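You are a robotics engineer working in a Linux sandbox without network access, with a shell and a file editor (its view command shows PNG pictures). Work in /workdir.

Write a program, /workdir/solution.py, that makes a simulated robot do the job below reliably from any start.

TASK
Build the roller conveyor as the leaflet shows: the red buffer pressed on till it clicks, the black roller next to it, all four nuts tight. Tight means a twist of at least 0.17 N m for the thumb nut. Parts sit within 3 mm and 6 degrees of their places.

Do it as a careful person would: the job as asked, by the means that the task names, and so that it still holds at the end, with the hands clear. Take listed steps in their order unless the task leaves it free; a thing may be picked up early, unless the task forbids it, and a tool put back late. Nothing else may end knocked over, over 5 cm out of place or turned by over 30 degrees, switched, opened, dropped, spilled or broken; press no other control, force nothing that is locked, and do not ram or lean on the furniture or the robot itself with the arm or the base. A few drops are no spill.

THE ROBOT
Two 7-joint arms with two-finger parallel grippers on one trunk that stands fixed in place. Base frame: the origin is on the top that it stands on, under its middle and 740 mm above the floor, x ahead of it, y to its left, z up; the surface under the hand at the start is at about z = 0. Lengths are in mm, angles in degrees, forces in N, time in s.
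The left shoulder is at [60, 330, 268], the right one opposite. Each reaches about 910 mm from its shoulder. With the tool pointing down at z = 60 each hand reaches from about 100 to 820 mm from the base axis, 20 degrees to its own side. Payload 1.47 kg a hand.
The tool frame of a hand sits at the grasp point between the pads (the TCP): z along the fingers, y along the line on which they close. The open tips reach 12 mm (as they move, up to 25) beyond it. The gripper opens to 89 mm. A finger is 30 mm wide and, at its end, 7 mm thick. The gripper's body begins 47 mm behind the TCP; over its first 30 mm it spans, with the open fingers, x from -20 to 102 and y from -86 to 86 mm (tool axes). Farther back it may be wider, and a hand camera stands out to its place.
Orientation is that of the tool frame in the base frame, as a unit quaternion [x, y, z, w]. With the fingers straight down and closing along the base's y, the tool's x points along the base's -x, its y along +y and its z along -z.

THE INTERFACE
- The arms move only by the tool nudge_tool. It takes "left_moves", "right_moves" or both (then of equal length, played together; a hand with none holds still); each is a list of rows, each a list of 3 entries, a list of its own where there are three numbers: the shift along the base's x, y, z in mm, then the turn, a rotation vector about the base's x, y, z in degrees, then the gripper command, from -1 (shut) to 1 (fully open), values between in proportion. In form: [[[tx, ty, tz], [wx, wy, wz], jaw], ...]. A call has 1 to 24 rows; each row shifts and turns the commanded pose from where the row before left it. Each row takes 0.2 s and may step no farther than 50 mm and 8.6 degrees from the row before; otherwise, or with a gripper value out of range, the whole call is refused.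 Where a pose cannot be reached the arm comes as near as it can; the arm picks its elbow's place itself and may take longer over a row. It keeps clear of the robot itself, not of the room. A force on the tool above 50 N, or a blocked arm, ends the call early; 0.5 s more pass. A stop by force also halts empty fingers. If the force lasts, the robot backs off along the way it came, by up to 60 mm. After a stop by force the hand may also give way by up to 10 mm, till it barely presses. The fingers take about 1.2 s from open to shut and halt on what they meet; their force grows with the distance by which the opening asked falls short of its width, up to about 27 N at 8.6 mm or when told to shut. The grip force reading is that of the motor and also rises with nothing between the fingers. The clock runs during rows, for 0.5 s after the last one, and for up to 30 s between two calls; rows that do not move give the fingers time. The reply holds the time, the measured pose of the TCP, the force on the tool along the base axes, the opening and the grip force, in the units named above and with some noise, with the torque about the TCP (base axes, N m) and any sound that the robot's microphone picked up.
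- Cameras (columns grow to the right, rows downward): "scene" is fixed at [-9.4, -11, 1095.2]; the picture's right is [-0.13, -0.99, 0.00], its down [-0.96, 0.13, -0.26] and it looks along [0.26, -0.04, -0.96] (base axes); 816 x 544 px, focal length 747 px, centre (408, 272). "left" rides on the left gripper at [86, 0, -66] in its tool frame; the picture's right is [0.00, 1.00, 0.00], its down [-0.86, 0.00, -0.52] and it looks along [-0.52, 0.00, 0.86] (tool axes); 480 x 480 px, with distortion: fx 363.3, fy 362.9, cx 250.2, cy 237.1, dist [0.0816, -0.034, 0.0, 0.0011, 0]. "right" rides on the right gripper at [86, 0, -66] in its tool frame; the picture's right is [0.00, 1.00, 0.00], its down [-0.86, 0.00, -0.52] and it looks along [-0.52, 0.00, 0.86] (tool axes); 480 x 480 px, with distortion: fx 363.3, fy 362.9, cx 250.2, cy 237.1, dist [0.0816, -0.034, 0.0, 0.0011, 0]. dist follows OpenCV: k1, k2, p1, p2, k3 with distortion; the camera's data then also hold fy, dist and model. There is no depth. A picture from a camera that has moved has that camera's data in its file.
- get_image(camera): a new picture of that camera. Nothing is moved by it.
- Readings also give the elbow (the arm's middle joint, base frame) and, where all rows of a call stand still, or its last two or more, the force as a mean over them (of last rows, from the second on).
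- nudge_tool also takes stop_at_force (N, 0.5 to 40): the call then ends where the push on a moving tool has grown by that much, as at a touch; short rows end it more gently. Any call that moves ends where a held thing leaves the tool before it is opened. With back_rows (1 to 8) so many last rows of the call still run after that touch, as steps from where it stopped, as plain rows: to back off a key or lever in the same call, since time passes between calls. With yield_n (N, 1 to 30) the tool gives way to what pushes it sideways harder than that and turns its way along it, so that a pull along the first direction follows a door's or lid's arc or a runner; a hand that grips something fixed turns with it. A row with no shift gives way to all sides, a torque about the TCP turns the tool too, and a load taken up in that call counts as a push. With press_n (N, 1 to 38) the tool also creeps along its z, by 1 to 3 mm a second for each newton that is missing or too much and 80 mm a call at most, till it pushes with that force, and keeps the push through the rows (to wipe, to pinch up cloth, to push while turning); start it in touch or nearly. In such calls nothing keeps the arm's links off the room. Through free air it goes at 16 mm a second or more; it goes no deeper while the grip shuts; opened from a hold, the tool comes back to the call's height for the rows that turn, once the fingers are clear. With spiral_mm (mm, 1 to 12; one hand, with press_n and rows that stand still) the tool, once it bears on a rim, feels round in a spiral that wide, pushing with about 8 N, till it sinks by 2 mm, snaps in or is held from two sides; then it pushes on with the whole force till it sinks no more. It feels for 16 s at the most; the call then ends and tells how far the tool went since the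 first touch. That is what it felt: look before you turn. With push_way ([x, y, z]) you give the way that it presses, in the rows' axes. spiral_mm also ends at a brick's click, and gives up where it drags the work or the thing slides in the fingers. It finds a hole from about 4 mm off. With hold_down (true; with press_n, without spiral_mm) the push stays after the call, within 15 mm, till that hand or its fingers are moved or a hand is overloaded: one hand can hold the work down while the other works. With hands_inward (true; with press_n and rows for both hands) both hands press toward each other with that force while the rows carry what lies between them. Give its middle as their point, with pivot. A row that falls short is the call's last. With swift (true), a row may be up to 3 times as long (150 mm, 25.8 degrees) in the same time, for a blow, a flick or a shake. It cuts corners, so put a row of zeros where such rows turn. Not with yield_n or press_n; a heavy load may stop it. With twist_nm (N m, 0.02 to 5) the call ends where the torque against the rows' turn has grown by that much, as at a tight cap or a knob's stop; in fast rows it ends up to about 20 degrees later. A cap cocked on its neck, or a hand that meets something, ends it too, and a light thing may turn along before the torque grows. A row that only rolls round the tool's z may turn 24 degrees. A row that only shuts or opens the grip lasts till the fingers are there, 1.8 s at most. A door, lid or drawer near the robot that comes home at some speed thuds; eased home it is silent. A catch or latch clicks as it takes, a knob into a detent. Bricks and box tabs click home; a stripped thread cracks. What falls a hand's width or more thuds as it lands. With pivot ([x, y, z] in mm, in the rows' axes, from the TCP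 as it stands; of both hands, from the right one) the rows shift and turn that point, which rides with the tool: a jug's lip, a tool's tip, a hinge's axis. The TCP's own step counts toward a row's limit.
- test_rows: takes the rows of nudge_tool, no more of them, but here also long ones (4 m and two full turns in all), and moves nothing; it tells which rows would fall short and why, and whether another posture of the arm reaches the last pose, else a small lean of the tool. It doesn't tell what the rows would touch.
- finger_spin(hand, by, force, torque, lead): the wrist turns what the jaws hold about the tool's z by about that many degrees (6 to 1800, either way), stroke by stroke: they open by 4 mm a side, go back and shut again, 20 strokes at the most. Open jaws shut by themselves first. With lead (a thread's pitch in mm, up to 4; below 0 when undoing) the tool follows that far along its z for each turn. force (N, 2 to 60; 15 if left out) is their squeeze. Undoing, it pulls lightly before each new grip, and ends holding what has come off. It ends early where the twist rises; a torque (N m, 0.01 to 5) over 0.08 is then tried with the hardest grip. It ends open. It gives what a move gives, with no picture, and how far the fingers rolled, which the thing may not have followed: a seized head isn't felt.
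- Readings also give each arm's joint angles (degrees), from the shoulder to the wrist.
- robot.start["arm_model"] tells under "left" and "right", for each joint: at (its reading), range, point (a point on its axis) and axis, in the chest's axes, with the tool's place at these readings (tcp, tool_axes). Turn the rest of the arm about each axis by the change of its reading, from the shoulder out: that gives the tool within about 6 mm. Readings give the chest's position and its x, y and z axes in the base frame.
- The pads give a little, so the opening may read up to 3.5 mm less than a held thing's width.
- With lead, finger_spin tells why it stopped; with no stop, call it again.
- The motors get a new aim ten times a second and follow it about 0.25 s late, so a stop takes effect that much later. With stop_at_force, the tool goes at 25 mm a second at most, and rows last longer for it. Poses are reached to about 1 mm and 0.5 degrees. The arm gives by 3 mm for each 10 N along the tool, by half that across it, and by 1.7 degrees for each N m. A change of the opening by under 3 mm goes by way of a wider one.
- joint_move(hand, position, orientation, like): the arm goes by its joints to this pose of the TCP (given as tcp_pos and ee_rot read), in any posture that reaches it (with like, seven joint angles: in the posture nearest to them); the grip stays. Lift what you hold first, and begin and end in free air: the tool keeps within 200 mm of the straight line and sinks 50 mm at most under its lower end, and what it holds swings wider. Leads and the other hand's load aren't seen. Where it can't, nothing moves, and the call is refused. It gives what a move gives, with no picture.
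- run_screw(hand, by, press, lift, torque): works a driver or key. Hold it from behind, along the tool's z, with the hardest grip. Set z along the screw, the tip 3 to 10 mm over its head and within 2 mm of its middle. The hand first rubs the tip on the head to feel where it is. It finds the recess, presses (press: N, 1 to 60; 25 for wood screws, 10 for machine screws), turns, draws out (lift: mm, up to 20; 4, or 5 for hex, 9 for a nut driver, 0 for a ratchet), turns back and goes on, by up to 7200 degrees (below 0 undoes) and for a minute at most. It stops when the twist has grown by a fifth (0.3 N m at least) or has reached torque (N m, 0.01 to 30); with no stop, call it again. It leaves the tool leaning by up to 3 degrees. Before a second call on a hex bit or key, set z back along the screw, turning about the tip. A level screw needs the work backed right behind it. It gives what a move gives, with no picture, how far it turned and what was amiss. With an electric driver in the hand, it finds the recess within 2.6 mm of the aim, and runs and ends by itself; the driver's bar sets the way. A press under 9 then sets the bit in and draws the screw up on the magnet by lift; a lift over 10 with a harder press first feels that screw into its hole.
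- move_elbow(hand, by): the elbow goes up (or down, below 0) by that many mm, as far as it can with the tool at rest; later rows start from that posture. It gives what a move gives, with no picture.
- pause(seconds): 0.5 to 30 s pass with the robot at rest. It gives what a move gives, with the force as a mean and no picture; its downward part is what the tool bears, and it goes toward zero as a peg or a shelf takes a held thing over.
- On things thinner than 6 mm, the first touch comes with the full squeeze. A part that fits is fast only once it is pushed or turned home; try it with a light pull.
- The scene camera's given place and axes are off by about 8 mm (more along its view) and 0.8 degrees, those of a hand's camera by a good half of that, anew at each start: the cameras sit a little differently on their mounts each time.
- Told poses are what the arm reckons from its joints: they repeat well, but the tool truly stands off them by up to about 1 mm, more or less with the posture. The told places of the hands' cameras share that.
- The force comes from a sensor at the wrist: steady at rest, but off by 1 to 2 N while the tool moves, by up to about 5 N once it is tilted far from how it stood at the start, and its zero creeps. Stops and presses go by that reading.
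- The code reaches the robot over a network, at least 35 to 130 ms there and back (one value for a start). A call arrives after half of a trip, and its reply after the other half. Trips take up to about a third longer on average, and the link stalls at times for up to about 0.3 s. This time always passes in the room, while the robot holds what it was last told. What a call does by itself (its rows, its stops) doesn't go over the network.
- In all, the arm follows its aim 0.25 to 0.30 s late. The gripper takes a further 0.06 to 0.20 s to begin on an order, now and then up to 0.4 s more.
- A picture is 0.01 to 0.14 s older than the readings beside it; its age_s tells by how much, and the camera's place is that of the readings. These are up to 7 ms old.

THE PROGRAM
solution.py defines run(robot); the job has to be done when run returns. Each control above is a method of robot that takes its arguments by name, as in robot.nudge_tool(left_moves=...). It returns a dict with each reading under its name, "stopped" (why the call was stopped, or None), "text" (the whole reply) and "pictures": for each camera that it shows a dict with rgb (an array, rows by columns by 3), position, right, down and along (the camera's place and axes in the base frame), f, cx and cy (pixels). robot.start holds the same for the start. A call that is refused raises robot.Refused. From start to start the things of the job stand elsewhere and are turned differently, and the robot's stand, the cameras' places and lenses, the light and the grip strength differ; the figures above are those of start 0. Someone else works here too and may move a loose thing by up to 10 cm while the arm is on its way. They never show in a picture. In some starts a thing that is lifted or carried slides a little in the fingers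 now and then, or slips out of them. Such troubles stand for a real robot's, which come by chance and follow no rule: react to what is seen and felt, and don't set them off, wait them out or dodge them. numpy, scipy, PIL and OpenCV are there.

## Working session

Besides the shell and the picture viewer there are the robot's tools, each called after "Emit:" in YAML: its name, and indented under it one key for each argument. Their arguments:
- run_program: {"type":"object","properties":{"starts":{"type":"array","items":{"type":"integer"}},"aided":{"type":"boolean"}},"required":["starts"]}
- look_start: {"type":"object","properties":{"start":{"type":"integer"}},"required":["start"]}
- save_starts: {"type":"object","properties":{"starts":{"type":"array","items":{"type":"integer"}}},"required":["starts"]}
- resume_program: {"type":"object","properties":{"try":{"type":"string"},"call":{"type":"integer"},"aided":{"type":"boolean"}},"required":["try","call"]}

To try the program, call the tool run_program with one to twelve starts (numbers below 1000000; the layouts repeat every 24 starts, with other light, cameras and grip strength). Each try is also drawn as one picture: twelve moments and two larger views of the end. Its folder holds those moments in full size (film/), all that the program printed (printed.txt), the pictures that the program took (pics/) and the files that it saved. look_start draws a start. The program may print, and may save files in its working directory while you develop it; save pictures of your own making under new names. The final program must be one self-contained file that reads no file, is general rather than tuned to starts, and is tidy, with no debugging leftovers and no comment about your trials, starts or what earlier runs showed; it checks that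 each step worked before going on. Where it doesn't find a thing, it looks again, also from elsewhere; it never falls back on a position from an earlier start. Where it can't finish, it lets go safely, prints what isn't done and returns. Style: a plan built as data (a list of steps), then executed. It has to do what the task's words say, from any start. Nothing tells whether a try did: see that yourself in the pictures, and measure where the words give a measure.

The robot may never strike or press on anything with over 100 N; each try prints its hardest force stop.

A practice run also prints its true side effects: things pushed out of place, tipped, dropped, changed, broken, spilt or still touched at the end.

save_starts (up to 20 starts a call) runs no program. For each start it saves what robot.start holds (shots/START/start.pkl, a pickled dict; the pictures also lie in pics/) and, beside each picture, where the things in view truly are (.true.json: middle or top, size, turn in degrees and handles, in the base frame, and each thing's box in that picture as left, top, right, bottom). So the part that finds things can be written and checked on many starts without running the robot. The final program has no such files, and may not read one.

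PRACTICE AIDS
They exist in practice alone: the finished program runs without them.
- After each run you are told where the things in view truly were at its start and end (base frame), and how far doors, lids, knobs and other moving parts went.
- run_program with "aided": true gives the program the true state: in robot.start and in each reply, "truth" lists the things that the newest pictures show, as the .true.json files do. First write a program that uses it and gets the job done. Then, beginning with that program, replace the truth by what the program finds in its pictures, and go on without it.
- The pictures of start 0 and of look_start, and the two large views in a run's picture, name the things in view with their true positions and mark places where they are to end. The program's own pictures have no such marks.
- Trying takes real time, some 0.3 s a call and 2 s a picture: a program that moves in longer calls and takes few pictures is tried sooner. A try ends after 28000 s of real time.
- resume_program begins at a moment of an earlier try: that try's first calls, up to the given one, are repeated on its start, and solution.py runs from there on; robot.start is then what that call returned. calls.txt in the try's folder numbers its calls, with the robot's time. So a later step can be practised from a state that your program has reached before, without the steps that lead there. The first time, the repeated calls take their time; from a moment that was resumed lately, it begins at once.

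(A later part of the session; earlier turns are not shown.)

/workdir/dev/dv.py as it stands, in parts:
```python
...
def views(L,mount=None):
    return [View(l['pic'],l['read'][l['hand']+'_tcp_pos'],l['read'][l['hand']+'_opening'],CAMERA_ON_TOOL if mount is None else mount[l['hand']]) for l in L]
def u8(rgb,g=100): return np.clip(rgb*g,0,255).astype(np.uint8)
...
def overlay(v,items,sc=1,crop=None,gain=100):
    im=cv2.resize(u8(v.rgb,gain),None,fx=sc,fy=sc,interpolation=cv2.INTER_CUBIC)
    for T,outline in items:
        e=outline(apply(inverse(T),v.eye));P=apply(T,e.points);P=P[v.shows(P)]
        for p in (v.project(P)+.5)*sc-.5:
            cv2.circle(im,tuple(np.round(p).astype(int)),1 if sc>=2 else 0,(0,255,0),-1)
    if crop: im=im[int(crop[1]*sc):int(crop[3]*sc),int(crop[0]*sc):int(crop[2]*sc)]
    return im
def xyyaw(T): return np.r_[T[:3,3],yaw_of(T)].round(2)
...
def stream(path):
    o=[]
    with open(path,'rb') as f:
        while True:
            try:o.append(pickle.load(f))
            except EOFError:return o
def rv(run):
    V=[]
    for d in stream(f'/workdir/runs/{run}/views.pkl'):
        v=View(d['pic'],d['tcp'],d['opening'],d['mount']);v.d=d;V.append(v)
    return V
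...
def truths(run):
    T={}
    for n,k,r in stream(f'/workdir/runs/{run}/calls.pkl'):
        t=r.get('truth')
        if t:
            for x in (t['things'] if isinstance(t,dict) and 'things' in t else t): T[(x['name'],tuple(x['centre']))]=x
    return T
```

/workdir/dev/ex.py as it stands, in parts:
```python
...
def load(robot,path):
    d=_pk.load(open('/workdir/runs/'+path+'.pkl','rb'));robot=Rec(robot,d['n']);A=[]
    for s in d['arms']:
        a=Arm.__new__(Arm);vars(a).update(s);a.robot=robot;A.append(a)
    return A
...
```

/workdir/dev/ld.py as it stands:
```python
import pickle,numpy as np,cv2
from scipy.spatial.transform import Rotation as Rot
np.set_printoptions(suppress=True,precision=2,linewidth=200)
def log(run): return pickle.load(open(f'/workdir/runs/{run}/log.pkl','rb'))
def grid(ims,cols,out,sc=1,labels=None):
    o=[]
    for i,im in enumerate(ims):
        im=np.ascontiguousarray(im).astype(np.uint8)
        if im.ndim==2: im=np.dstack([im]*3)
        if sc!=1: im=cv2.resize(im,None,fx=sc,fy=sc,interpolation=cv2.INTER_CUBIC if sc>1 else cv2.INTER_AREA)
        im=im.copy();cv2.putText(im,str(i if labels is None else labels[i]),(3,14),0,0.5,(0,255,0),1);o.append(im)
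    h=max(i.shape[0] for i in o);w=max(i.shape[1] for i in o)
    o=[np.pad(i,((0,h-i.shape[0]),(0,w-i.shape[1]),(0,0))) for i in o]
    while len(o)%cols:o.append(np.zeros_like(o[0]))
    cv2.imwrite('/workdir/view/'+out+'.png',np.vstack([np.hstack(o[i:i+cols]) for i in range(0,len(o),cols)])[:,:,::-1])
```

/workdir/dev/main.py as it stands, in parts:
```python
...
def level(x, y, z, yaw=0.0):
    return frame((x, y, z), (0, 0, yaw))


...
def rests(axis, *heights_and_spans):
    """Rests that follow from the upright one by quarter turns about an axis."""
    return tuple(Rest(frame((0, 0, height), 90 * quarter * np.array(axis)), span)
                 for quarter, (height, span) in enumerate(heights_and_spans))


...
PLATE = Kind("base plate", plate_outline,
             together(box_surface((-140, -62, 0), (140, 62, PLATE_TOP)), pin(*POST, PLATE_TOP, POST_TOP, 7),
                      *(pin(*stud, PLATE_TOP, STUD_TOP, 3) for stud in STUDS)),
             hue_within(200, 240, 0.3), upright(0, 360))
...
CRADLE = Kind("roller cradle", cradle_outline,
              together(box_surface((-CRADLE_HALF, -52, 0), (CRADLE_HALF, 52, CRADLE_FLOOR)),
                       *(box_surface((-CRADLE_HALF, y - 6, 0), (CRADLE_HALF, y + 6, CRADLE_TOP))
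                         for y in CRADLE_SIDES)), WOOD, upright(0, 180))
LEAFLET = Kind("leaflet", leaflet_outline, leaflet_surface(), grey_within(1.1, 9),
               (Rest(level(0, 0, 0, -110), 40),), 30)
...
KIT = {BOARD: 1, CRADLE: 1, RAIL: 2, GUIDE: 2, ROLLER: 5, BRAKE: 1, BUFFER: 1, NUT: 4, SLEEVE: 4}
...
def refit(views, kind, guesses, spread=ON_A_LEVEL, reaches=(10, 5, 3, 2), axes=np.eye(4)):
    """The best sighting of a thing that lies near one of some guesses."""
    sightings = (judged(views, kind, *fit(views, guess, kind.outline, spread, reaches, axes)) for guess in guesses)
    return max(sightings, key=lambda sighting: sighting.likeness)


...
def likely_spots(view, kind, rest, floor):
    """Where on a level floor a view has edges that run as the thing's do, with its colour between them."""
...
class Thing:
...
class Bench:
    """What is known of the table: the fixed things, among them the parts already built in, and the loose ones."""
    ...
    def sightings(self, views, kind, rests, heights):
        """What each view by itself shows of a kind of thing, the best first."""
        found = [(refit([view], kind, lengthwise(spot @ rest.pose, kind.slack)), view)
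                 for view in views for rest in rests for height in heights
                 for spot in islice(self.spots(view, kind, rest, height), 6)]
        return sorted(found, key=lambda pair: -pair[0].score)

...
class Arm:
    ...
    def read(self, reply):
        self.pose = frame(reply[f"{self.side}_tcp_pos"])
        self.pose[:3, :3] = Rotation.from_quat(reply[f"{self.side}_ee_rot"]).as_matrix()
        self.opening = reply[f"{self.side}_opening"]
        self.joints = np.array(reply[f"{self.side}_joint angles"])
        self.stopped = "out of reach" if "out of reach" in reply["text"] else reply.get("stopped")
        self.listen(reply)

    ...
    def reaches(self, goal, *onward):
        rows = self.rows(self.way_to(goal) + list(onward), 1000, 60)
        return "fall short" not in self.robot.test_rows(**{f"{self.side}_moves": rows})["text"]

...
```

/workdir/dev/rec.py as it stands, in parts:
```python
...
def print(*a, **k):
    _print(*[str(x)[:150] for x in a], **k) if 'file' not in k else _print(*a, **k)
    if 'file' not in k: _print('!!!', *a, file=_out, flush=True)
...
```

View /workdir/view/a.png

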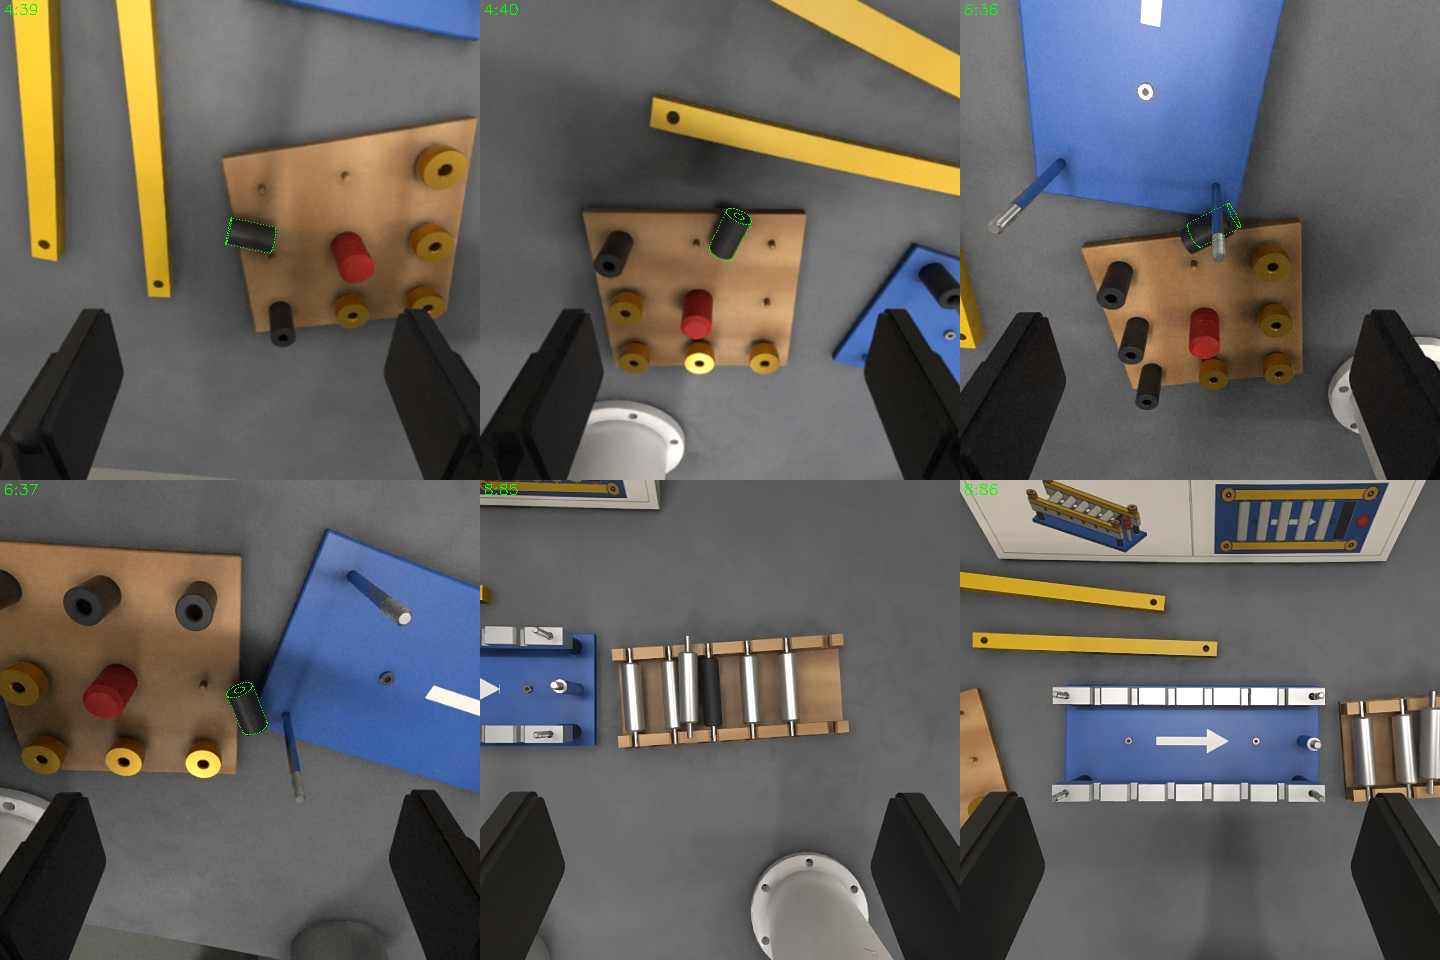

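```bash
cd /workdir/dev; cat > t7.py <<'E'
from dv import *
import glob
for run in sorted(glob.glob('/workdir/runs/01[89]_*')):
    C=stream(run+'/calls.pkl')
    for i,(n,k,r) in enumerate(C):
        if n!='test_rows' and 'out of reach' in r.get('text',''):
            side='left' if 'left_moves' in k else 'right'
            p=next(c[2] for c in C[i-1::-1] if side+'_tcp_pos' in c[2])
            sh=np.sum([x[0] for x in k[side+'_moves']],0);tu=np.sum([x[1] for x in k[side+'_moves']],0)
            print(run[-11:],r['n'],side,'from',p[side+'_tcp_pos'],np.round(p[side+'_joint angles']),'by',sh.round(),tu.round(),'to',r[side+'_tcp_pos'],np.round(r[side+'_joint angles']))
            j=r['text'].find('out of reach');print('   ',r['text'][max(0,j-60):j+120].replace('\n',' '))
m=C[0][2] if 0 else None
E
python3 t7.py; grep -h "seek roller cradle" ../runs/019_start8/out.txt | cut -c1-220 | head -8
```

```text
018_start26 458 left from [347.7, 162.7, 105.5] [  92.  -30.  -64.  152.  -36.   48. -154.] by [-1.  1. -0.] [  -0.   -0. -179.] to [346.6, 160.9, 106.0] [ 127. -116.  -67.  146.  -86.  124. -176.]
     123.9, -175.5] left_elbow: [264.0, 517.2, 159.0] left hand out of reach, approached as far as the arm can: row 7 (row 7: joint 2, 7 at its end (1 is at the shoulder); short by 2.0
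018_start26 461 left from [346.5, 161.4, 156.0] [ 127. -101.  -62.  142.  -74.  115. -175.] by [-97. 399. 124.] [  -0.    0. -125.] to [343.1, 174.3, 160.5] [ 134. -116.  -54.  142.  -78.  132. -175.]
     132.1, -175.2] left_elbow: [285.2, 498.1, 168.1] left hand out of reach, approached as far as the arm can: row 1 (row 1: joint 2, 7 at its end (1 is at the shoulder); short by 15.
018_start26 501 left from [347.4, -72.0, 103.6] [ 164.  -59.  -94.  116.  -63.   73. -115.] by [-0. -0.  0.] [  -0.   -0. -180.] to [347.6, -71.9, 103.4] [ 167.  -90.  -78.  114.  -85.  101. -175.]
     100.8, -175.4] left_elbow: [357.1, 346.0, 280.1] left hand out of reach, approached as far as the arm can: row 9 (row 9: joint 7 at its end (1 is at the shoulder); short by 0.0 mm
018_start26 504 left from [347.4, -72.5, 153.8] [ 169.  -87.  -73.  111.  -80.  105. -175.] by [-98. 632. 126.] [  -0.    0. -113.] to [345.6, -64.5, 155.0] [ 174. -102.  -62.  113.  -91.  120. -175.]
     120.0, -175.4] left_elbow: [355.1, 315.9, 232.2] left hand out of reach, approached as far as the arm can: row 1 (row 1: joint 1, 7 at its end (1 is at the shoulder); short by 35.
018_start26 518 left from [347.6, -72.4, 103.2] [  -2.   26.   60.  120.  -30.   49. -135.] by [-0. -0.  2.] [   0.   -0. -180.] to [348.1, -72.6, 104.6] [ -13.   91.  103.  115.  -86.  102. -176.]
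     101.5, -175.5] left_elbow: [357.1, 346.1, 275.0] left hand out of reach, approached as far as the arm can: row 9 (row 9: joint 7 at its end (1 is at the shoulder); short by 0.0 mm
018_start26 521 left from [348.0, -72.4, 154.6] [ -11.   88.  108.  112.  -81.  106. -175.] by [-98. 632. 125.] [   0.   -0. -113.] to [346.4, -65.6, 155.6] [  -7.  102.  118.  113.  -91.  120. -175.]
     119.5, -175.4] left_elbow: [355.0, 316.9, 233.1] left hand out of reach, approached as far as the arm can: row 1 (row 1: joint 7 at its end (1 is at the shoulder); short by 37.0 m
018_start26 578 left from [255.4, 163.5, 104.9] [  70.  -38.  -34.  167.  -27.   48. -150.] by [-1. -0.  0.] [  -0.   -0. -180.] to [255.2, 162.6, 104.5] [ 124. -116.  -68.  160.  -79.  122. -176.]
     121.7, -175.6] left_elbow: [251.0, 530.1, 158.1] left hand out of reach, approached as far as the arm can: row 9 (row 9: joint 2, 7 at its end (1 is at the shoulder); short by 1.0
018_start26 581 left from [255.8, 162.5, 155.6] [ 126. -104.  -58.  155.  -66.  116. -174.] by [ -6. 397. 125.] [  -0.   -0. -113.] to [253.1, 180.4, 162.8] [ 132. -116.  -52.  155.  -66.  129. -175.]
     129.3, -175.2] left_elbow: [277.0, 507.9, 169.9] left hand out of reach, approached as far as the arm can: row 1 (row 1: joint 2, 7 at its end (1 is at the shoulder); short by 11.
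018_start26 595 left from [255.4, 163.2, 104.9] [  66.  -36.  -30.  168.  -23.   47. -153.] by [-1.  0.  0.] [   0.   -0. -179.] to [254.6, 162.5, 104.8] [ 124. -116.  -68.  160.  -78.  122. -176.]
     121.7, -175.7] left_elbow: [252.0, 530.0, 158.6] left hand out of reach, approached as far as the arm can: row 9 (row 9: joint 2, 7 at its end (1 is at the shoulder); short by 1.0
018_start26 598 left from [254.5, 162.9, 155.8] [ 126. -104.  -58.  155.  -66.  116. -174.] by [ -5. 397. 125.] [  -0.   -0. -113.] to [253.3, 180.3, 162.5] [ 132. -116.  -52.  155.  -66.  130. -176.]
     129.5, -175.5] left_elbow: [277.1, 507.2, 169.0] left hand out of reach, approached as far as the arm can: row 1 (row 1: joint 2, 7 at its end (1 is at the shoulder); short by 11.
018_start26 612 left from [255.7, 163.2, 105.2] [  65.  -36.  -29.  168.  -23.   47. -153.] by [-1.  0. -0.] [   0.   -0. -180.] to [255.0, 162.2, 105.7] [ 124. -116.  -68.  160.  -78.  122. -175.]
     121.6, -175.2] left_elbow: [252.1, 530.1, 158.9] left hand out of reach, approached as far as the arm can: row 9 (row 9: joint 2, 7 at its end (1 is at the shoulder); short by 1.0
018_start26 615 left from [254.9, 162.7, 156.2] [ 126. -104.  -58.  155.  -66.  116. -174.] by [ -5. 398. 124.] [   0.   -0. -113.] to [253.7, 180.3, 162.7] [ 132. -116.  -52.  155.  -66.  129. -176.]
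     129.2, -175.5] left_elbow: [277.1, 509.1, 169.0] left hand out of reach, approached as far as the arm can: row 1 (row 1: joint 2, 7 at its end (1 is at the shoulder); short by 11.
018_start26 656 left from [255.5, -72.0, 106.0] [  41.    7.   22.  132.   -3.   42. -144.] by [-0. -1. -1.] [  -0.   -0. -180.] to [255.7, -71.5, 105.7] [  -8.  101.  108.  125.  -89.  111. -175.]
     111.0, -175.1] left_elbow: [354.9, 319.1, 228.0] left hand out of reach, approached as far as the arm can: row 11 (row 11: joint 7 at its end (1 is at the shoulder); short by 0.0 
018_start26 659 left from [255.1, -71.2, 155.7] [  -5.   97.  114.  121.  -83.  114. -175.] by [ -6. 631. 124.] [  0.  -0. -99.] to [254.8, -58.2, 158.0] [  -1.  109.  122.  123.  -89.  126. -175.]
     126.2, -175.4] left_elbow: [347.0, 290.1, 201.0] left hand out of reach, approached as far as the arm can: row 1 (row 1: joint 7 at its end (1 is at the shoulder); short by 29.0 m
018_start26 661 left from [320.5, 168.2, 114.8] [   2.   50.   72.  133.  -68.  125. -145.] by [-85.  72. 204.] [  5.  47. -82.] to [285.7, 198.3, 218.1] [ -20.   89.  126.  159.  -73.  156. -176.]
     156.0, -175.7] left_elbow: [349.1, 391.9, 303.2] left hand out of reach, approached as far as the arm can: row 8 (row 8: the arm would meet the robot's body; short by 12.0 mm and 
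018_start26 662 left from [285.7, 198.3, 218.1] [ -20.   89.  126.  159.  -73.  156. -176.] by [-36. 362.  62.] [ 12.  50. -84.] to [285.7, 198.0, 218.0] [ -20.   89.  126.  158.  -73.  156. -176.]
     156.0, -175.5] left_elbow: [349.1, 392.1, 304.0] left hand out of reach, approached as far as the arm can: row 1 (row 1: the arm would meet the robot's body; short by 23.0 mm and 
018_start26 676 left from [255.8, -72.6, 104.4] [ -11.   31.   79.  129.  -39.   53. -118.] by [-1. -0.  1.] [  -0.    0. -180.] to [256.0, -73.0, 104.2] [  -7.  101.  108.  124.  -89.  111. -176.]
     111.4, -175.7] left_elbow: [354.0, 317.0, 226.2] left hand out of reach, approached as far as the arm can: row 11 (row 11: joint 7 at its end (1 is at the shoulder); short by 0.0 
018_start26 679 left from [255.8, -72.4, 154.2] [  -6.   94.  112.  121.  -82.  111. -175.] by [ -6. 633. 126.] [ -0.   0. -99.] to [256.2, -60.5, 156.0] [  -0.  109.  122.  123.  -90.  127. -175.]
     127.0, -175.4] left_elbow: [346.0, 286.1, 197.8] left hand out of reach, approached as far as the arm can: row 1 (row 1: joint 7 at its end (1 is at the shoulder); short by 31.0 m
018_start26 681 left from [341.8, 140.1, 115.1] [  -6.   76.   88.  129.  -82.  145. -132.] by [-107.  100.  204.] [ 16.  41. -93.] to [297.7, 181.0, 219.8] [ -20.   95.  129.  156.  -78.  156. -175.]
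     155.8, -175.4] left_elbow: [350.1, 395.1, 276.9] left hand out of reach, approached as far as the arm can: row 8 (row 8: the arm would meet the robot's body; short by 5.0 mm and 2
018_start26 682 left from [297.7, 181.0, 219.8] [ -20.   95.  129.  156.  -78.  156. -175.] by [-48. 379.  60.] [ 15.  43. -91.] to [297.7, 181.0, 219.8] [ -21.   95.  129.  157.  -78.  156. -176.]
     155.7, -175.6] left_elbow: [350.1, 395.1, 276.0] left hand out of reach, approached as far as the arm can: row 1 (row 1: the arm would meet the robot's body; short by 24.0 mm and 
018_start26 696 left from [256.1, -72.3, 104.6] [ -12.   32.   80.  129.  -41.   52. -117.] by [-1. -0.  0.] [   0.   -0. -179.] to [256.9, -72.3, 104.0] [  -8.  102.  108.  124.  -90.  111. -176.]
     111.3, -175.5] left_elbow: [354.2, 318.1, 225.1] left hand out of reach, approached as far as the arm can: row 11 (row 11: joint 7 at its end (1 is at the shoulder); short by 0.0 
018_start26 699 left from [256.5, -72.1, 154.1] [  -6.   94.  112.  121.  -82.  111. -175.] by [ -7. 632. 126.] [ -0.  -0. -99.] to [255.8, -60.2, 156.8] [  -0.  110.  122.  123.  -90.  127. -175.]
     127.2, -175.1] left_elbow: [345.0, 285.9, 196.1] left hand out of reach, approached as far as the arm can: row 1 (row 1: joint 7 at its end (1 is at the shoulder); short by 31.0 m
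018_start26 701 left from [333.0, 116.5, 114.4] [  -8.   57.   85.  129.  -72.  121. -107.] by [-98. 124. 204.] [  29.   33. -124.] to [276.5, 185.6, 244.4] [ -16.  106.  148.  154.  -68.  156. -175.]
     156.5, -175.3] left_elbow: [350.0, 386.0, 228.0] left hand out of reach, approached as far as the arm can: row 15 (row 15: the arm would meet the robot's body; short by 9.0 mm and
018_start26 702 left from [276.5, 185.6, 244.4] [ -16.  106.  148.  154.  -68.  156. -175.] by [-26. 374.  36.] [ 16.  26. -90.] to [276.6, 185.6, 244.5] [ -16.  106.  147.  154.  -68.  156. -175.]
     156.5, -175.1] left_elbow: [350.0, 385.8, 229.1] left hand out of reach, approached as far as the arm can: row 1 (row 1: the arm would meet the robot's body; short by 25.0 mm and 
018_start31 468 left from [350.0, 162.8, 106.0] [  65.  -17.  -37.  154.  -16.   41. -168.] by [-2.  0. -1.] [   0.    0. -180.] to [348.1, 162.1, 106.6] [ 127. -115.  -67.  146.  -87.  124. -175.]
     123.7, -175.4] left_elbow: [264.1, 519.1, 161.0] left hand out of reach, approached as far as the arm can: row 7 (row 7: joint 2, 7 at its end (1 is at the shoulder); short by 2.0
018_start31 471 left from [347.7, 160.9, 156.1] [ 127. -100.  -62.  142.  -74.  115. -174.] by [-98. 398. 124.] [   0.    0. -126.] to [343.4, 174.1, 160.9] [ 134. -116.  -54.  143.  -78.  132. -175.]
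     131.6, -175.3] left_elbow: [283.9, 498.9, 168.0] left hand out of reach, approached as far as the arm can: row 1 (row 1: joint 2, 7 at its end (1 is at the shoulder); short by 13.
018_start31 513 left from [348.3, -72.9, 102.0] [   8.   22.   49.  120.  -22.   48. -140.] by [-0.  0.  2.] [  -0.    0. -180.] to [349.5, -72.7, 103.4] [ -12.   95.  105.  114.  -88.  105. -176.]
     105.2, -175.7] left_elbow: [357.1, 340.1, 257.9] left hand out of reach, approached as far as the arm can: row 9 (row 9: joint 7 at its end (1 is at the shoulder); short by 0.0 mm
018_start31 516 left from [348.0, -72.8, 153.1] [ -10.   90.  110.  111.  -83.  108. -175.] by [-99. 633. 127.] [  -0.   -0. -112.] to [347.4, -67.3, 153.7] [  -7.  101.  117.  112.  -90.  118. -175.]
     118.5, -175.2] left_elbow: [356.0, 317.9, 237.0] left hand out of reach, approached as far as the arm can: row 1 (row 1: joint 7 at its end (1 is at the shoulder); short by 38.0 m
018_start31 518 left from [334.5, 75.1, 110.7] [  -5.   46.   77.  119.  -58.  104. -109.] by [-95. 158. 201.] [  21.   27. -134.] to [272.5, 178.0, 255.4] [ -13.  104.  147.  147.  -62.  156. -175.]
     156.4, -175.3] left_elbow: [353.9, 370.3, 241.7] left hand out of reach, approached as far as the arm can: row 17 (row 17: the arm would meet the robot's body; short by 10.0 mm an
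018_start31 519 left from [272.5, 178.0, 255.4] [ -13.  104.  147.  147.  -62.  156. -175.] by [-23. 382.  25.] [ 10.  24. -86.] to [272.6, 177.9, 255.5] [ -13.  104.  146.  147.  -62.  156. -175.]
     156.4, -175.2] left_elbow: [353.9, 370.3, 241.7] left hand out of reach, approached as far as the arm can: row 1 (row 1: the arm would meet the robot's body; short by 27.0 mm and 
018_start31 532 left from [348.3, -73.5, 104.4] [   4.   24.   54.  119.  -27.   50. -137.] by [-0.  1.  1.] [   0.    0. -180.] to [349.0, -73.4, 104.8] [ -13.   90.  102.  114.  -85.  101. -175.]
     100.8, -175.2] left_elbow: [357.1, 345.0, 281.0] left hand out of reach, approached as far as the arm can: row 9 (row 9: joint 7 at its end (1 is at the shoulder); short by 0.0 mm
018_start31 535 left from [348.0, -73.4, 154.8] [ -11.   87.  108.  111.  -81.  105. -175.] by [-99. 633. 125.] [   0.    0. -113.] to [345.2, -62.7, 157.0] [  -9.   98.  115.  113.  -88.  116. -175.]
     116.2, -175.2] left_elbow: [357.0, 327.1, 249.9] left hand out of reach, approached as far as the arm can: row 1 (row 1: joint 7 at its end (1 is at the shoulder); short by 32.0 m
018_start31 584 left from [256.0, 162.8, 104.8] [  67.  -35.  -30.  167.  -23.   48. -152.] by [0. 0. 0.] [  -0.    0. -180.] to [255.3, 161.6, 105.4] [ 124. -116.  -68.  160.  -79.  122. -175.]
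     122.0, -175.2] left_elbow: [254.0, 528.1, 159.1] left hand out of reach, approached as far as the arm can: row 9 (row 9: joint 2, 7 at its end (1 is at the shoulder); short by 1.0
018_start31 587 left from [255.4, 162.7, 155.6] [ 126. -104.  -58.  155.  -66.  116. -174.] by [ -5. 398. 125.] [   0.    0. -113.] to [253.8, 179.6, 162.8] [ 132. -116.  -52.  155.  -66.  129. -175.]
     129.4, -175.3] left_elbow: [277.9, 506.9, 170.1] left hand out of reach, approached as far as the arm can: row 1 (row 1: joint 2, 7 at its end (1 is at the shoulder); short by 11.
018_start31 600 left from [255.1, 163.4, 106.0] [  65.  -36.  -29.  167.  -23.   48. -153.] by [ 1. -0. -1.] [   0.    0. -180.] to [254.3, 162.1, 105.8] [ 124. -116.  -67.  160.  -78.  122. -175.]
     122.0, -175.4] left_elbow: [254.1, 528.0, 159.1] left hand out of reach, approached as far as the arm can: row 9 (row 9: joint 2, 7 at its end (1 is at the shoulder); short by 1.0
018_start31 603 left from [253.7, 162.9, 156.6] [ 126. -104.  -57.  155.  -66.  116. -174.] by [ -4. 398. 124.] [   0.    0. -113.] to [252.6, 180.3, 163.6] [ 133. -116.  -52.  155.  -66.  130. -175.]
     129.5, -175.1] left_elbow: [278.0, 507.0, 169.9] left hand out of reach, approached as far as the arm can: row 1 (row 1: joint 2, 7 at its end (1 is at the shoulder); short by 11.
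018_start31 616 left from [255.7, 163.0, 105.6] [  65.  -36.  -29.  168.  -23.   47. -153.] by [ 0.  0. -1.] [   0.   -0. -180.] to [254.9, 161.5, 105.7] [ 124. -116.  -68.  160.  -78.  122. -176.]
     121.7, -175.7] left_elbow: [252.0, 529.0, 158.1] left hand out of reach, approached as far as the arm can: row 9 (row 9: joint 2, 7 at its end (1 is at the shoulder); short by 1.0
018_start31 619 left from [255.3, 162.2, 156.9] [ 126. -104.  -58.  155.  -66.  116. -175.] by [ -5. 398. 124.] [   0.   -0. -113.] to [253.0, 179.7, 163.9] [ 132. -116.  -52.  155.  -66.  129. -175.]
     129.3, -175.2] left_elbow: [278.0, 508.2, 169.8] left hand out of reach, approached as far as the arm can: row 1 (row 1: joint 2, 7 at its end (1 is at the shoulder); short by 11.
018_start31 656 left from [255.9, -73.2, 106.6] [   4.   13.   61.  131.  -16.   44. -134.] by [ 0.  0. -2.] [   0.    0. -180.] to [256.7, -72.7, 105.2] [  -9.   98.  106.  124.  -87.  108. -176.]
     107.8, -175.7] left_elbow: [356.0, 324.0, 242.0] left hand out of reach, approached as far as the arm can: row 11 (row 11: joint 7 at its end (1 is at the shoulder); short by 0.0 
018_start31 659 left from [256.2, -72.4, 155.4] [  -6.   94.  112.  121.  -82.  111. -175.] by [ -7. 633. 125.] [ -0.  -0. -99.] to [255.7, -59.4, 157.6] [   0.  110.  123.  123.  -91.  128. -176.]
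< truncated lines 80-185 >
... -135.] by [ 1. -0.  1.] [   0.   -0. -179.] to [344.4, -72.5, 104.8] [ -16.   65.   89.  116.  -68.   78. -176.]
    , 77.7, -175.8] left_elbow: [329.9, 354.0, 391.0] left hand out of reach, approached as far as the arm can: row 9 (row 9: joint 7 at its end (1 is at the shoulder); short by 0.0 mm
018_start42 433 left from [343.5, -72.4, 154.7] [ -16.   68.   97.  113.  -67.   87. -175.] by [-94. 632. 125.] [   0.   -1. -117.] to [338.3, -38.2, 161.7] [ -10.  105.  120.  118.  -90.  122. -175.]
     122.4, -175.4] left_elbow: [353.2, 336.1, 217.1] left hand out of reach, approached as far as the arm can: row 1 (row 1: joint 7 at its end (1 is at the shoulder); short by 8.0 mm
018_start42 470 left from [255.6, 163.3, 105.1] [  66.  -36.  -30.  168.  -23.   47. -153.] by [-0. -0. -0.] [   0.   -0. -180.] to [254.8, 162.1, 104.8] [ 124. -116.  -68.  159.  -78.  122. -175.]
     121.6, -175.4] left_elbow: [251.0, 530.0, 157.9] left hand out of reach, approached as far as the arm can: row 9 (row 9: joint 2, 7 at its end (1 is at the shoulder); short by 1.0
018_start42 473 left from [255.8, 163.0, 156.1] [ 126. -104.  -58.  155.  -66.  116. -174.] by [ -5. 398. 125.] [  -0.   -0. -113.] to [254.2, 179.8, 163.0] [ 132. -116.  -52.  154.  -66.  129. -175.]
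     129.2, -175.3] left_elbow: [277.1, 507.9, 169.9] left hand out of reach, approached as far as the arm can: row 1 (row 1: joint 2, 7 at its end (1 is at the shoulder); short by 11.
018_start42 487 left from [255.6, 162.9, 104.6] [  65.  -36.  -28.  168.  -23.   47. -153.] by [-0.  0.  0.] [   0.    0. -180.] to [254.6, 161.4, 105.0] [ 124. -116.  -68.  160.  -79.  122. -175.]
     121.9, -175.3] left_elbow: [253.0, 528.1, 158.1] left hand out of reach, approached as far as the arm can: row 9 (row 9: joint 2, 7 at its end (1 is at the shoulder); short by 1.0
018_start42 490 left from [254.6, 162.4, 155.2] [ 126. -104.  -58.  155.  -66.  116. -174.] by [ -5. 398. 125.] [  -0.   -0. -113.] to [253.4, 180.0, 162.5] [ 132. -116.  -52.  155.  -66.  129. -176.]
     129.4, -175.6] left_elbow: [278.0, 507.1, 169.0] left hand out of reach, approached as far as the arm can: row 1 (row 1: joint 2, 7 at its end (1 is at the shoulder); short by 11.
018_start42 504 left from [254.7, 162.4, 104.7] [  66.  -36.  -29.  167.  -23.   47. -153.] by [1. 1. 0.] [   0.    0. -180.] to [253.8, 161.6, 104.8] [ 124. -116.  -68.  160.  -79.  122. -175.]
     121.8, -175.4] left_elbow: [253.0, 528.9, 159.0] left hand out of reach, approached as far as the arm can: row 9 (row 9: joint 2, 7 at its end (1 is at the shoulder); short by 1.0
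018_start42 507 left from [253.7, 161.8, 155.8] [ 126. -104.  -58.  155.  -66.  116. -174.] by [ -4. 398. 125.] [   0.    0. -113.] to [252.5, 179.3, 163.0] [ 133. -116.  -52.  155.  -66.  129. -175.]
     129.4, -175.3] left_elbow: [278.0, 507.1, 170.0] left hand out of reach, approached as far as the arm can: row 1 (row 1: joint 2, 7 at its end (1 is at the shoulder); short by 11.
018_start42 544 left from [255.3, -72.6, 105.4] [   4.   12.   60.  131.  -16.   44. -135.] by [ 1. -0. -0.] [  -0.   -0. -180.] to [255.6, -72.7, 105.8] [  -9.   98.  107.  125.  -88.  108. -175.]
     107.9, -175.3] left_elbow: [355.9, 323.9, 242.0] left hand out of reach, approached as far as the arm can: row 11 (row 11: joint 7 at its end (1 is at the shoulder); short by 0.0 
018_start42 547 left from [254.1, -72.3, 155.1] [  -6.   94.  112.  122.  -82.  111. -174.] by [ -5. 632. 124.] [  0.  -0. -99.] to [254.4, -59.3, 158.4] [  -1.  109.  122.  124.  -90.  126. -175.]
     126.1, -175.2] left_elbow: [346.9, 290.1, 200.8] left hand out of reach, approached as far as the arm can: row 1 (row 1: joint 7 at its end (1 is at the shoulder); short by 29.0 m
018_start42 561 left from [255.2, -72.9, 106.0] [ -12.   30.   80.  130.  -39.   52. -117.] by [ 1.  0. -1.] [   0.   -0. -180.] to [255.9, -72.1, 105.3] [  -8.  101.  108.  125.  -89.  111. -175.]
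     110.7, -175.4] left_elbow: [354.8, 320.2, 227.1] left hand out of reach, approached as far as the arm can: row 11 (row 11: joint 7 at its end (1 is at the shoulder); short by 0.0 
018_start42 564 left from [255.4, -72.0, 155.4] [  -7.   94.  112.  122.  -81.  110. -175.] by [ -6. 632. 125.] [  0.  -0. -99.] to [255.8, -59.9, 157.2] [  -1.  109.  122.  123.  -90.  126. -175.]
     126.1, -175.4] left_elbow: [347.0, 290.1, 200.1] left hand out of reach, approached as far as the arm can: row 1 (row 1: joint 7 at its end (1 is at the shoulder); short by 31.0 m
018_start44 371 left from [348.0, 163.3, 106.5] [  85.  -25.  -56.  153.  -30.   46. -157.] by [-0.  0. -1.] [   0.    0. -180.] to [346.8, 162.0, 106.3] [ 127. -116.  -67.  147.  -87.  124. -176.]
     123.6, -175.8] left_elbow: [262.0, 519.0, 158.0] left hand out of reach, approached as far as the arm can: row 7 (row 7: joint 2, 7 at its end (1 is at the shoulder); short by 2.0
018_start44 374 left from [346.1, 161.9, 156.7] [ 126. -100.  -62.  143.  -74.  115. -175.] by [-96. 398. 124.] [   0.   -0. -125.] to [342.7, 175.1, 161.4] [ 134. -116.  -54.  143.  -78.  132. -175.]
     131.9, -175.4] left_elbow: [284.0, 499.0, 167.9] left hand out of reach, approached as far as the arm can: row 1 (row 1: joint 2, 7 at its end (1 is at the shoulder); short by 14.
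018_start44 428 left from [347.7, -72.8, 105.2] [   7.   21.   49.  121.  -22.   47. -140.] by [ 0.  0. -0.] [   0.   -0. -180.] to [346.3, -72.7, 105.5] [ -11.   98.  107.  115.  -90.  108. -176.]
     108.1, -175.5] left_elbow: [356.9, 337.1, 243.0] left hand out of reach, approached as far as the arm can: row 9 (row 9: joint 7 at its end (1 is at the shoulder); short by 2.0 mm
018_start44 431 left from [345.6, -72.8, 155.5] [  -9.   94.  112.  112.  -85.  112. -175.] by [-96. 632. 125.] [   0.   -0. -112.] to [343.3, -63.8, 156.2] [  -9.   97.  115.  113.  -87.  115. -175.]
     115.4, -175.4] left_elbow: [357.1, 328.0, 252.0] left hand out of reach, approached as far as the arm can: row 1 (row 1: joint 7 at its end (1 is at the shoulder); short by 35.0 m
018_start44 445 left from [347.9, -73.0, 106.6] [  -1.   26.   60.  120.  -30.   50. -135.] by [-0.  1. -2.] [   0.   -0. -180.] to [348.7, -71.8, 106.2] [ -14.   89.  102.  115.  -84.  100. -175.]
    , 99.7, -175.3] left_elbow: [356.9, 349.8, 283.1] left hand out of reach, approached as far as the arm can: row 9 (row 9: joint 7 at its end (1 is at the shoulder); short by 0.0 mm
018_start44 448 left from [347.7, -71.8, 156.2] [ -12.   87.  108.  112.  -80.  105. -175.] by [-98. 631. 124.] [   0.   -0. -113.] to [347.5, -64.8, 157.4] [  -8.  100.  116.  113.  -89.  117. -175.]
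     117.4, -175.4] left_elbow: [355.9, 323.1, 242.2] left hand out of reach, approached as far as the arm can: row 1 (row 1: joint 7 at its end (1 is at the shoulder); short by 37.0 m
018_start44 450 left from [264.1, 234.9, 109.2] [ -17.   49.   70.  127.  -41.  117. -112.] by [-29.   5. 210.] [  -4.   40. -142.] to [244.1, 237.5, 267.8] [ 162.  -94.  -30.  154.  -46.  157. -175.]
     156.8, -175.4] left_elbow: [349.0, 398.0, 290.2] left hand out of reach, approached as far as the arm can: row 17 (row 17: the arm would meet the robot's body; short by 5.0 mm and
018_start44 451 left from [244.1, 237.5, 267.8] [ 162.  -94.  -30.  154.  -46.  157. -175.] by [  6. 322.  12.] [  8.  37. -76.] to [244.1, 237.8, 268.1] [ 162.  -94.  -30.  154.  -46.  157. -175.]
     156.7, -175.3] left_elbow: [348.9, 399.0, 291.0] left hand out of reach, approached as far as the arm can: row 1 (row 1: the arm would meet the robot's body; short by 23.0 mm and 
018_start44 465 left from [348.4, -73.4, 105.4] [  -0.   26.   59.  119.  -30.   51. -135.] by [-1.  1. -0.] [   0.    0. -179.] to [348.9, -72.6, 105.8] [ -13.   89.  102.  114.  -84.  100. -175.]
     100.0, -175.3] left_elbow: [357.0, 347.1, 283.9] left hand out of reach, approached as far as the arm can: row 9 (row 9: joint 7 at its end (1 is at the shoulder); short by 0.0 mm
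018_start44 468 left from [348.5, -72.5, 156.1] [ -11.   87.  108.  112.  -81.  105. -175.] by [-99. 632. 124.] [   0.   -0. -113.] to [347.6, -66.5, 156.8] [  -7.  101.  117.  112.  -90.  119. -175.]
     118.7, -175.2] left_elbow: [356.1, 319.1, 236.9] left hand out of reach, approached as far as the arm can: row 1 (row 1: joint 7 at its end (1 is at the shoulder); short by 37.0 m
018_start44 503 left from [255.3, 163.7, 105.8] [  66.  -37.  -30.  168.  -23.   47. -153.] by [ 0. -0. -1.] [   0.   -0. -180.] to [254.7, 162.3, 106.1] [ 124. -116.  -68.  159.  -78.  122. -175.]
     121.9, -175.4] left_elbow: [253.1, 529.0, 158.0] left hand out of reach, approached as far as the arm can: row 9 (row 9: joint 2, 7 at its end (1 is at the shoulder); short by 1.0
018_start44 506 left from [255.4, 162.2, 157.1] [ 126. -104.  -58.  155.  -66.  116. -174.] by [ -5. 398. 124.] [  -0.   -0. -113.] to [253.3, 180.0, 163.0] [ 132. -116.  -52.  155.  -66.  129. -175.]
     129.4, -175.4] left_elbow: [277.9, 507.1, 169.1] left hand out of reach, approached as far as the arm can: row 1 (row 1: joint 2, 7 at its end (1 is at the shoulder); short by 11.
018_start44 520 left from [255.8, 163.4, 105.0] [  66.  -36.  -29.  168.  -23.   47. -153.] by [-0.  0.  0.] [   0.   -0. -180.] to [255.3, 162.4, 105.4] [ 124. -116.  -68.  159.  -78.  122. -176.]
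     121.7, -175.6] left_elbow: [252.0, 530.0, 158.9] left hand out of reach, approached as far as the arm can: row 9 (row 9: joint 2, 7 at its end (1 is at the shoulder); short by 1.0
018_start44 523 left from [255.8, 163.2, 156.2] [ 126. -104.  -58.  155.  -66.  116. -174.] by [ -6. 397. 124.] [  -0.   -0. -113.] to [254.0, 180.7, 163.3] [ 132. -116.  -52.  155.  -66.  129. -175.]
     129.3, -175.4] left_elbow: [277.0, 507.9, 169.0] left hand out of reach, approached as far as the arm can: row 1 (row 1: joint 2, 7 at its end (1 is at the shoulder); short by 11.
018_start44 537 left from [255.6, 162.8, 103.4] [  66.  -35.  -29.  167.  -23.   47. -153.] by [0. 1. 2.] [  -0.    0. -179.] to [254.9, 161.0, 104.8] [ 124. -116.  -68.  160.  -79.  122. -175.]
     122.0, -175.3] left_elbow: [254.1, 526.9, 159.1] left hand out of reach, approached as far as the arm can: row 9 (row 9: joint 2, 7 at its end (1 is at the shoulder); short by 1.0
018_start44 540 left from [254.5, 162.0, 155.1] [ 126. -104.  -58.  155.  -66.  116. -174.] by [ -5. 399. 125.] [   0.    0. -113.] to [252.7, 179.7, 162.3] [ 132. -116.  -52.  155.  -66.  130. -175.]
     129.5, -175.4] left_elbow: [278.1, 507.2, 168.9] left hand out of reach, approached as far as the arm can: row 1 (row 1: joint 2, 7 at its end (1 is at the shoulder); short by 11.
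018_start44 577 left from [255.8, -72.9, 105.5] [   4.   12.   61.  132.  -16.   43. -135.] by [-0.  0. -0.] [   0.   -0. -179.] to [256.0, -72.7, 105.9] [  -8.  100.  108.  125.  -89.  110. -175.]
     110.4, -175.4] left_elbow: [355.0, 320.1, 230.1] left hand out of reach, approached as far as the arm can: row 11 (row 11: joint 7 at its end (1 is at the shoulder); short by 0.0 
018_start44 580 left from [255.2, -72.4, 155.8] [  -5.   96.  114.  122.  -83.  113. -174.] by [ -6. 632. 124.] [  0.  -0. -99.] to [254.7, -59.2, 158.3] [   0.  110.  123.  123.  -91.  128. -175.]
     128.2, -175.1] left_elbow: [344.3, 284.1, 193.0] left hand out of reach, approached as far as the arm can: row 1 (row 1: joint 7 at its end (1 is at the shoulder); short by 29.0 m
018_start44 596 left from [256.1, -72.9, 103.0] [  -1.   16.   66.  131.  -22.   44. -130.] by [-0.  0.  1.] [   0.   -0. -180.] to [256.9, -72.7, 102.4] [  -8.  100.  107.  124.  -88.  109. -176.]
     108.7, -175.6] left_elbow: [356.0, 323.0, 234.9] left hand out of reach, approached as far as the arm can: row 11 (row 11: joint 7 at its end (1 is at the shoulder); short by 0.0 
018_start44 599 left from [256.1, -72.2, 152.9] [  -6.   96.  113.  122.  -83.  112. -175.] by [ -7. 632. 127.] [  0.  -0. -99.] to [255.9, -61.0, 155.1] [  -2.  108.  121.  123.  -90.  125. -175.]
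     125.0, -175.2] left_elbow: [348.0, 292.1, 202.0] left hand out of reach, approached as far as the arm can: row 1 (row 1: joint 7 at its end (1 is at the shoulder); short by 31.0 m
/019_start8 192 right from [270.3, -449.8, 198.9] [   6. -113.  -53.  176.  -56.   84.    2.] by [ -0. 170.  -0.] [0. 0. 0.] to [271.1, -396.2, 200.3] [  10. -116.  -41.  181.  -47.   84.   10.]
    84.3, 10.0] right_elbow: [-211.0, -413.2, 176.9] right hand out of reach, approached as far as the arm can: row 2 (row 2: joint 2, 4 at its end (1 is at the shoulder); short by 31.
/019_start8 307 left from [269.9, 450.1, 198.7] [   1. -107.  -52.  177.  -51.   78.   -2.] by [   0. -170.    0.] [-0.  0. -0.] to [270.5, 398.0, 200.3] [  10. -116.  -42.  181.  -47.   84.   10.]
    .7, 84.4, 9.6] left_elbow: [-211.0, 410.8, 176.1] left hand out of reach, approached as far as the arm can: row 2 (row 2: joint 2, 4 at its end (1 is at the shoulder); short by 32.
/019_start8 406 right from [449.6, -15.1, 136.6] [149. -58. -91. 113. -60.  77. -11.] by [-147.  150.  -44.] [ -0.  -0. -90.] to [310.9, 127.4, 149.1] [175. -59. -92. 108. -60.  80.  95.]
     79.7, 94.6] right_elbow: [314.0, -298.0, 419.0] right hand out of reach, approached as far as the arm can: row 12 (row 12: joint 1 at its end (1 is at the shoulder); short by 12.0
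   seek roller cradle [13, 14, 15] [[305.4, -310.1, 0.0, 94.2]] missing 0 [('ste', 313, -415), ('ste', 310, -373), ('ste', 307, -331), ('ste', 304, -289), ('ste', 301, -247)]
   seek roller cradle [26, 27, 28] [[302.7, -274.8, 0.0, 94.2]] missing 0 [('ste', 310, -380), ('ste', 307, -338), ('ste', 304, -296), ('ste', 301, -254), ('ste', 295, -170)]
   seek roller cradle [42, 43, 44] [[295.6, -176.3, 0.0, 94.2]] missing 0 [('ste', 303, -281), ('ste', 300, -239), ('ste', 297, -197), ('ste', 294, -155), ('ste', 291, -113)]
   seek roller cradle [50, 51, 52] [[300.0, -241.9, 0.0, 94.2]] missing 0 [('ste', 308, -347), ('ste', 305, -305), ('ste', 302, -263), ('bla', 298, -221), ('ste', 295, -179), ('ste', 292, -137)]
   seek roller cradle [64, 65, 66] [[305.4, -309.9, 0.0, 94.1]] missing 0 [('ste', 313, -415), ('ste', 310, -373), ('ste', 304, -289), ('ste', 301, -247), ('ste', 298, -205)]
   seek roller cradle [74, 75, 76] [[300.4, -242.3, 0.0, 94.2]] missing 0 [('ste', 308, -347), ('ste', 305, -305), ('ste', 302, -263), ('bla', 299, -221), ('ste', 296, -179), ('ste', 293, -138)]
   seek roller cradle [85, 86, 87] [[300.4, -241.9, 0.0, 94.2]] missing 0 [('ste', 305, -305), ('ste', 302, -263), ('bla', 299, -221), ('ste', 296, -179), ('ste', 293, -137)]
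   seek roller cradle [92, 93, 94] [[300.5, -242.6, 0.0, 94.2]] missing 0 [('ste', 305, -305), ('ste', 302, -264), ('bla', 299, -222), ('ste', 296, -180), ('ste', 293, -138)]
```

```bash
cd /workdir/dev; echo 'dict()' > config.txt; cat > t7.py <<'E'
from dv import *
V=rv('019_start8')
b=Bench()
d=pickle.load(open('/workdir/runs/019_start8/state4.pkl','rb'))
K={k.name:k for k in (*KIT,PLATE,LEAFLET)}
b.fixed=[Thing(K[k],p,s) for k,p,s in d['fixed']]
for vs in ([13,14,15],[42,43,44],[50,51,52]):
    views=[V[i] for i in vs]
    for v in views:
        sp=likely_spots(v,CRADLE,CRADLE.rests[0],0)
        print(v.d['side'],v.eye.round(),[xyyaw(s).round().astype(int).tolist() for s in sp[:7]])
    for s,v in b.sightings(views,CRADLE,CRADLE.rests[:1],(0,))[:4]: print('  ',views.index(v),xyyaw(s.pose),np.round(s[1:],2))
    print('  true',[np.round(refit([v],CRADLE,[level(300.4,-242,0,94.2)])[1:],2) for v in views])
ims=[overlay(V[i],[(level(300.4,-242,0,94.2),CRADLE.outline)],1) for i in (14,15)]
grid(ims,2,'a')
E
python3 t7.py
```

```text
Traceback (most recent call last):
  File "/workdir/dev/t7.py", line 11, in <module>
    print(v.d['side'],v.eye.round(),[xyyaw(s).round().astype(int).tolist() for s in sp[:7]])
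          ~~~^^^^^^^^
KeyError: 'side'
```

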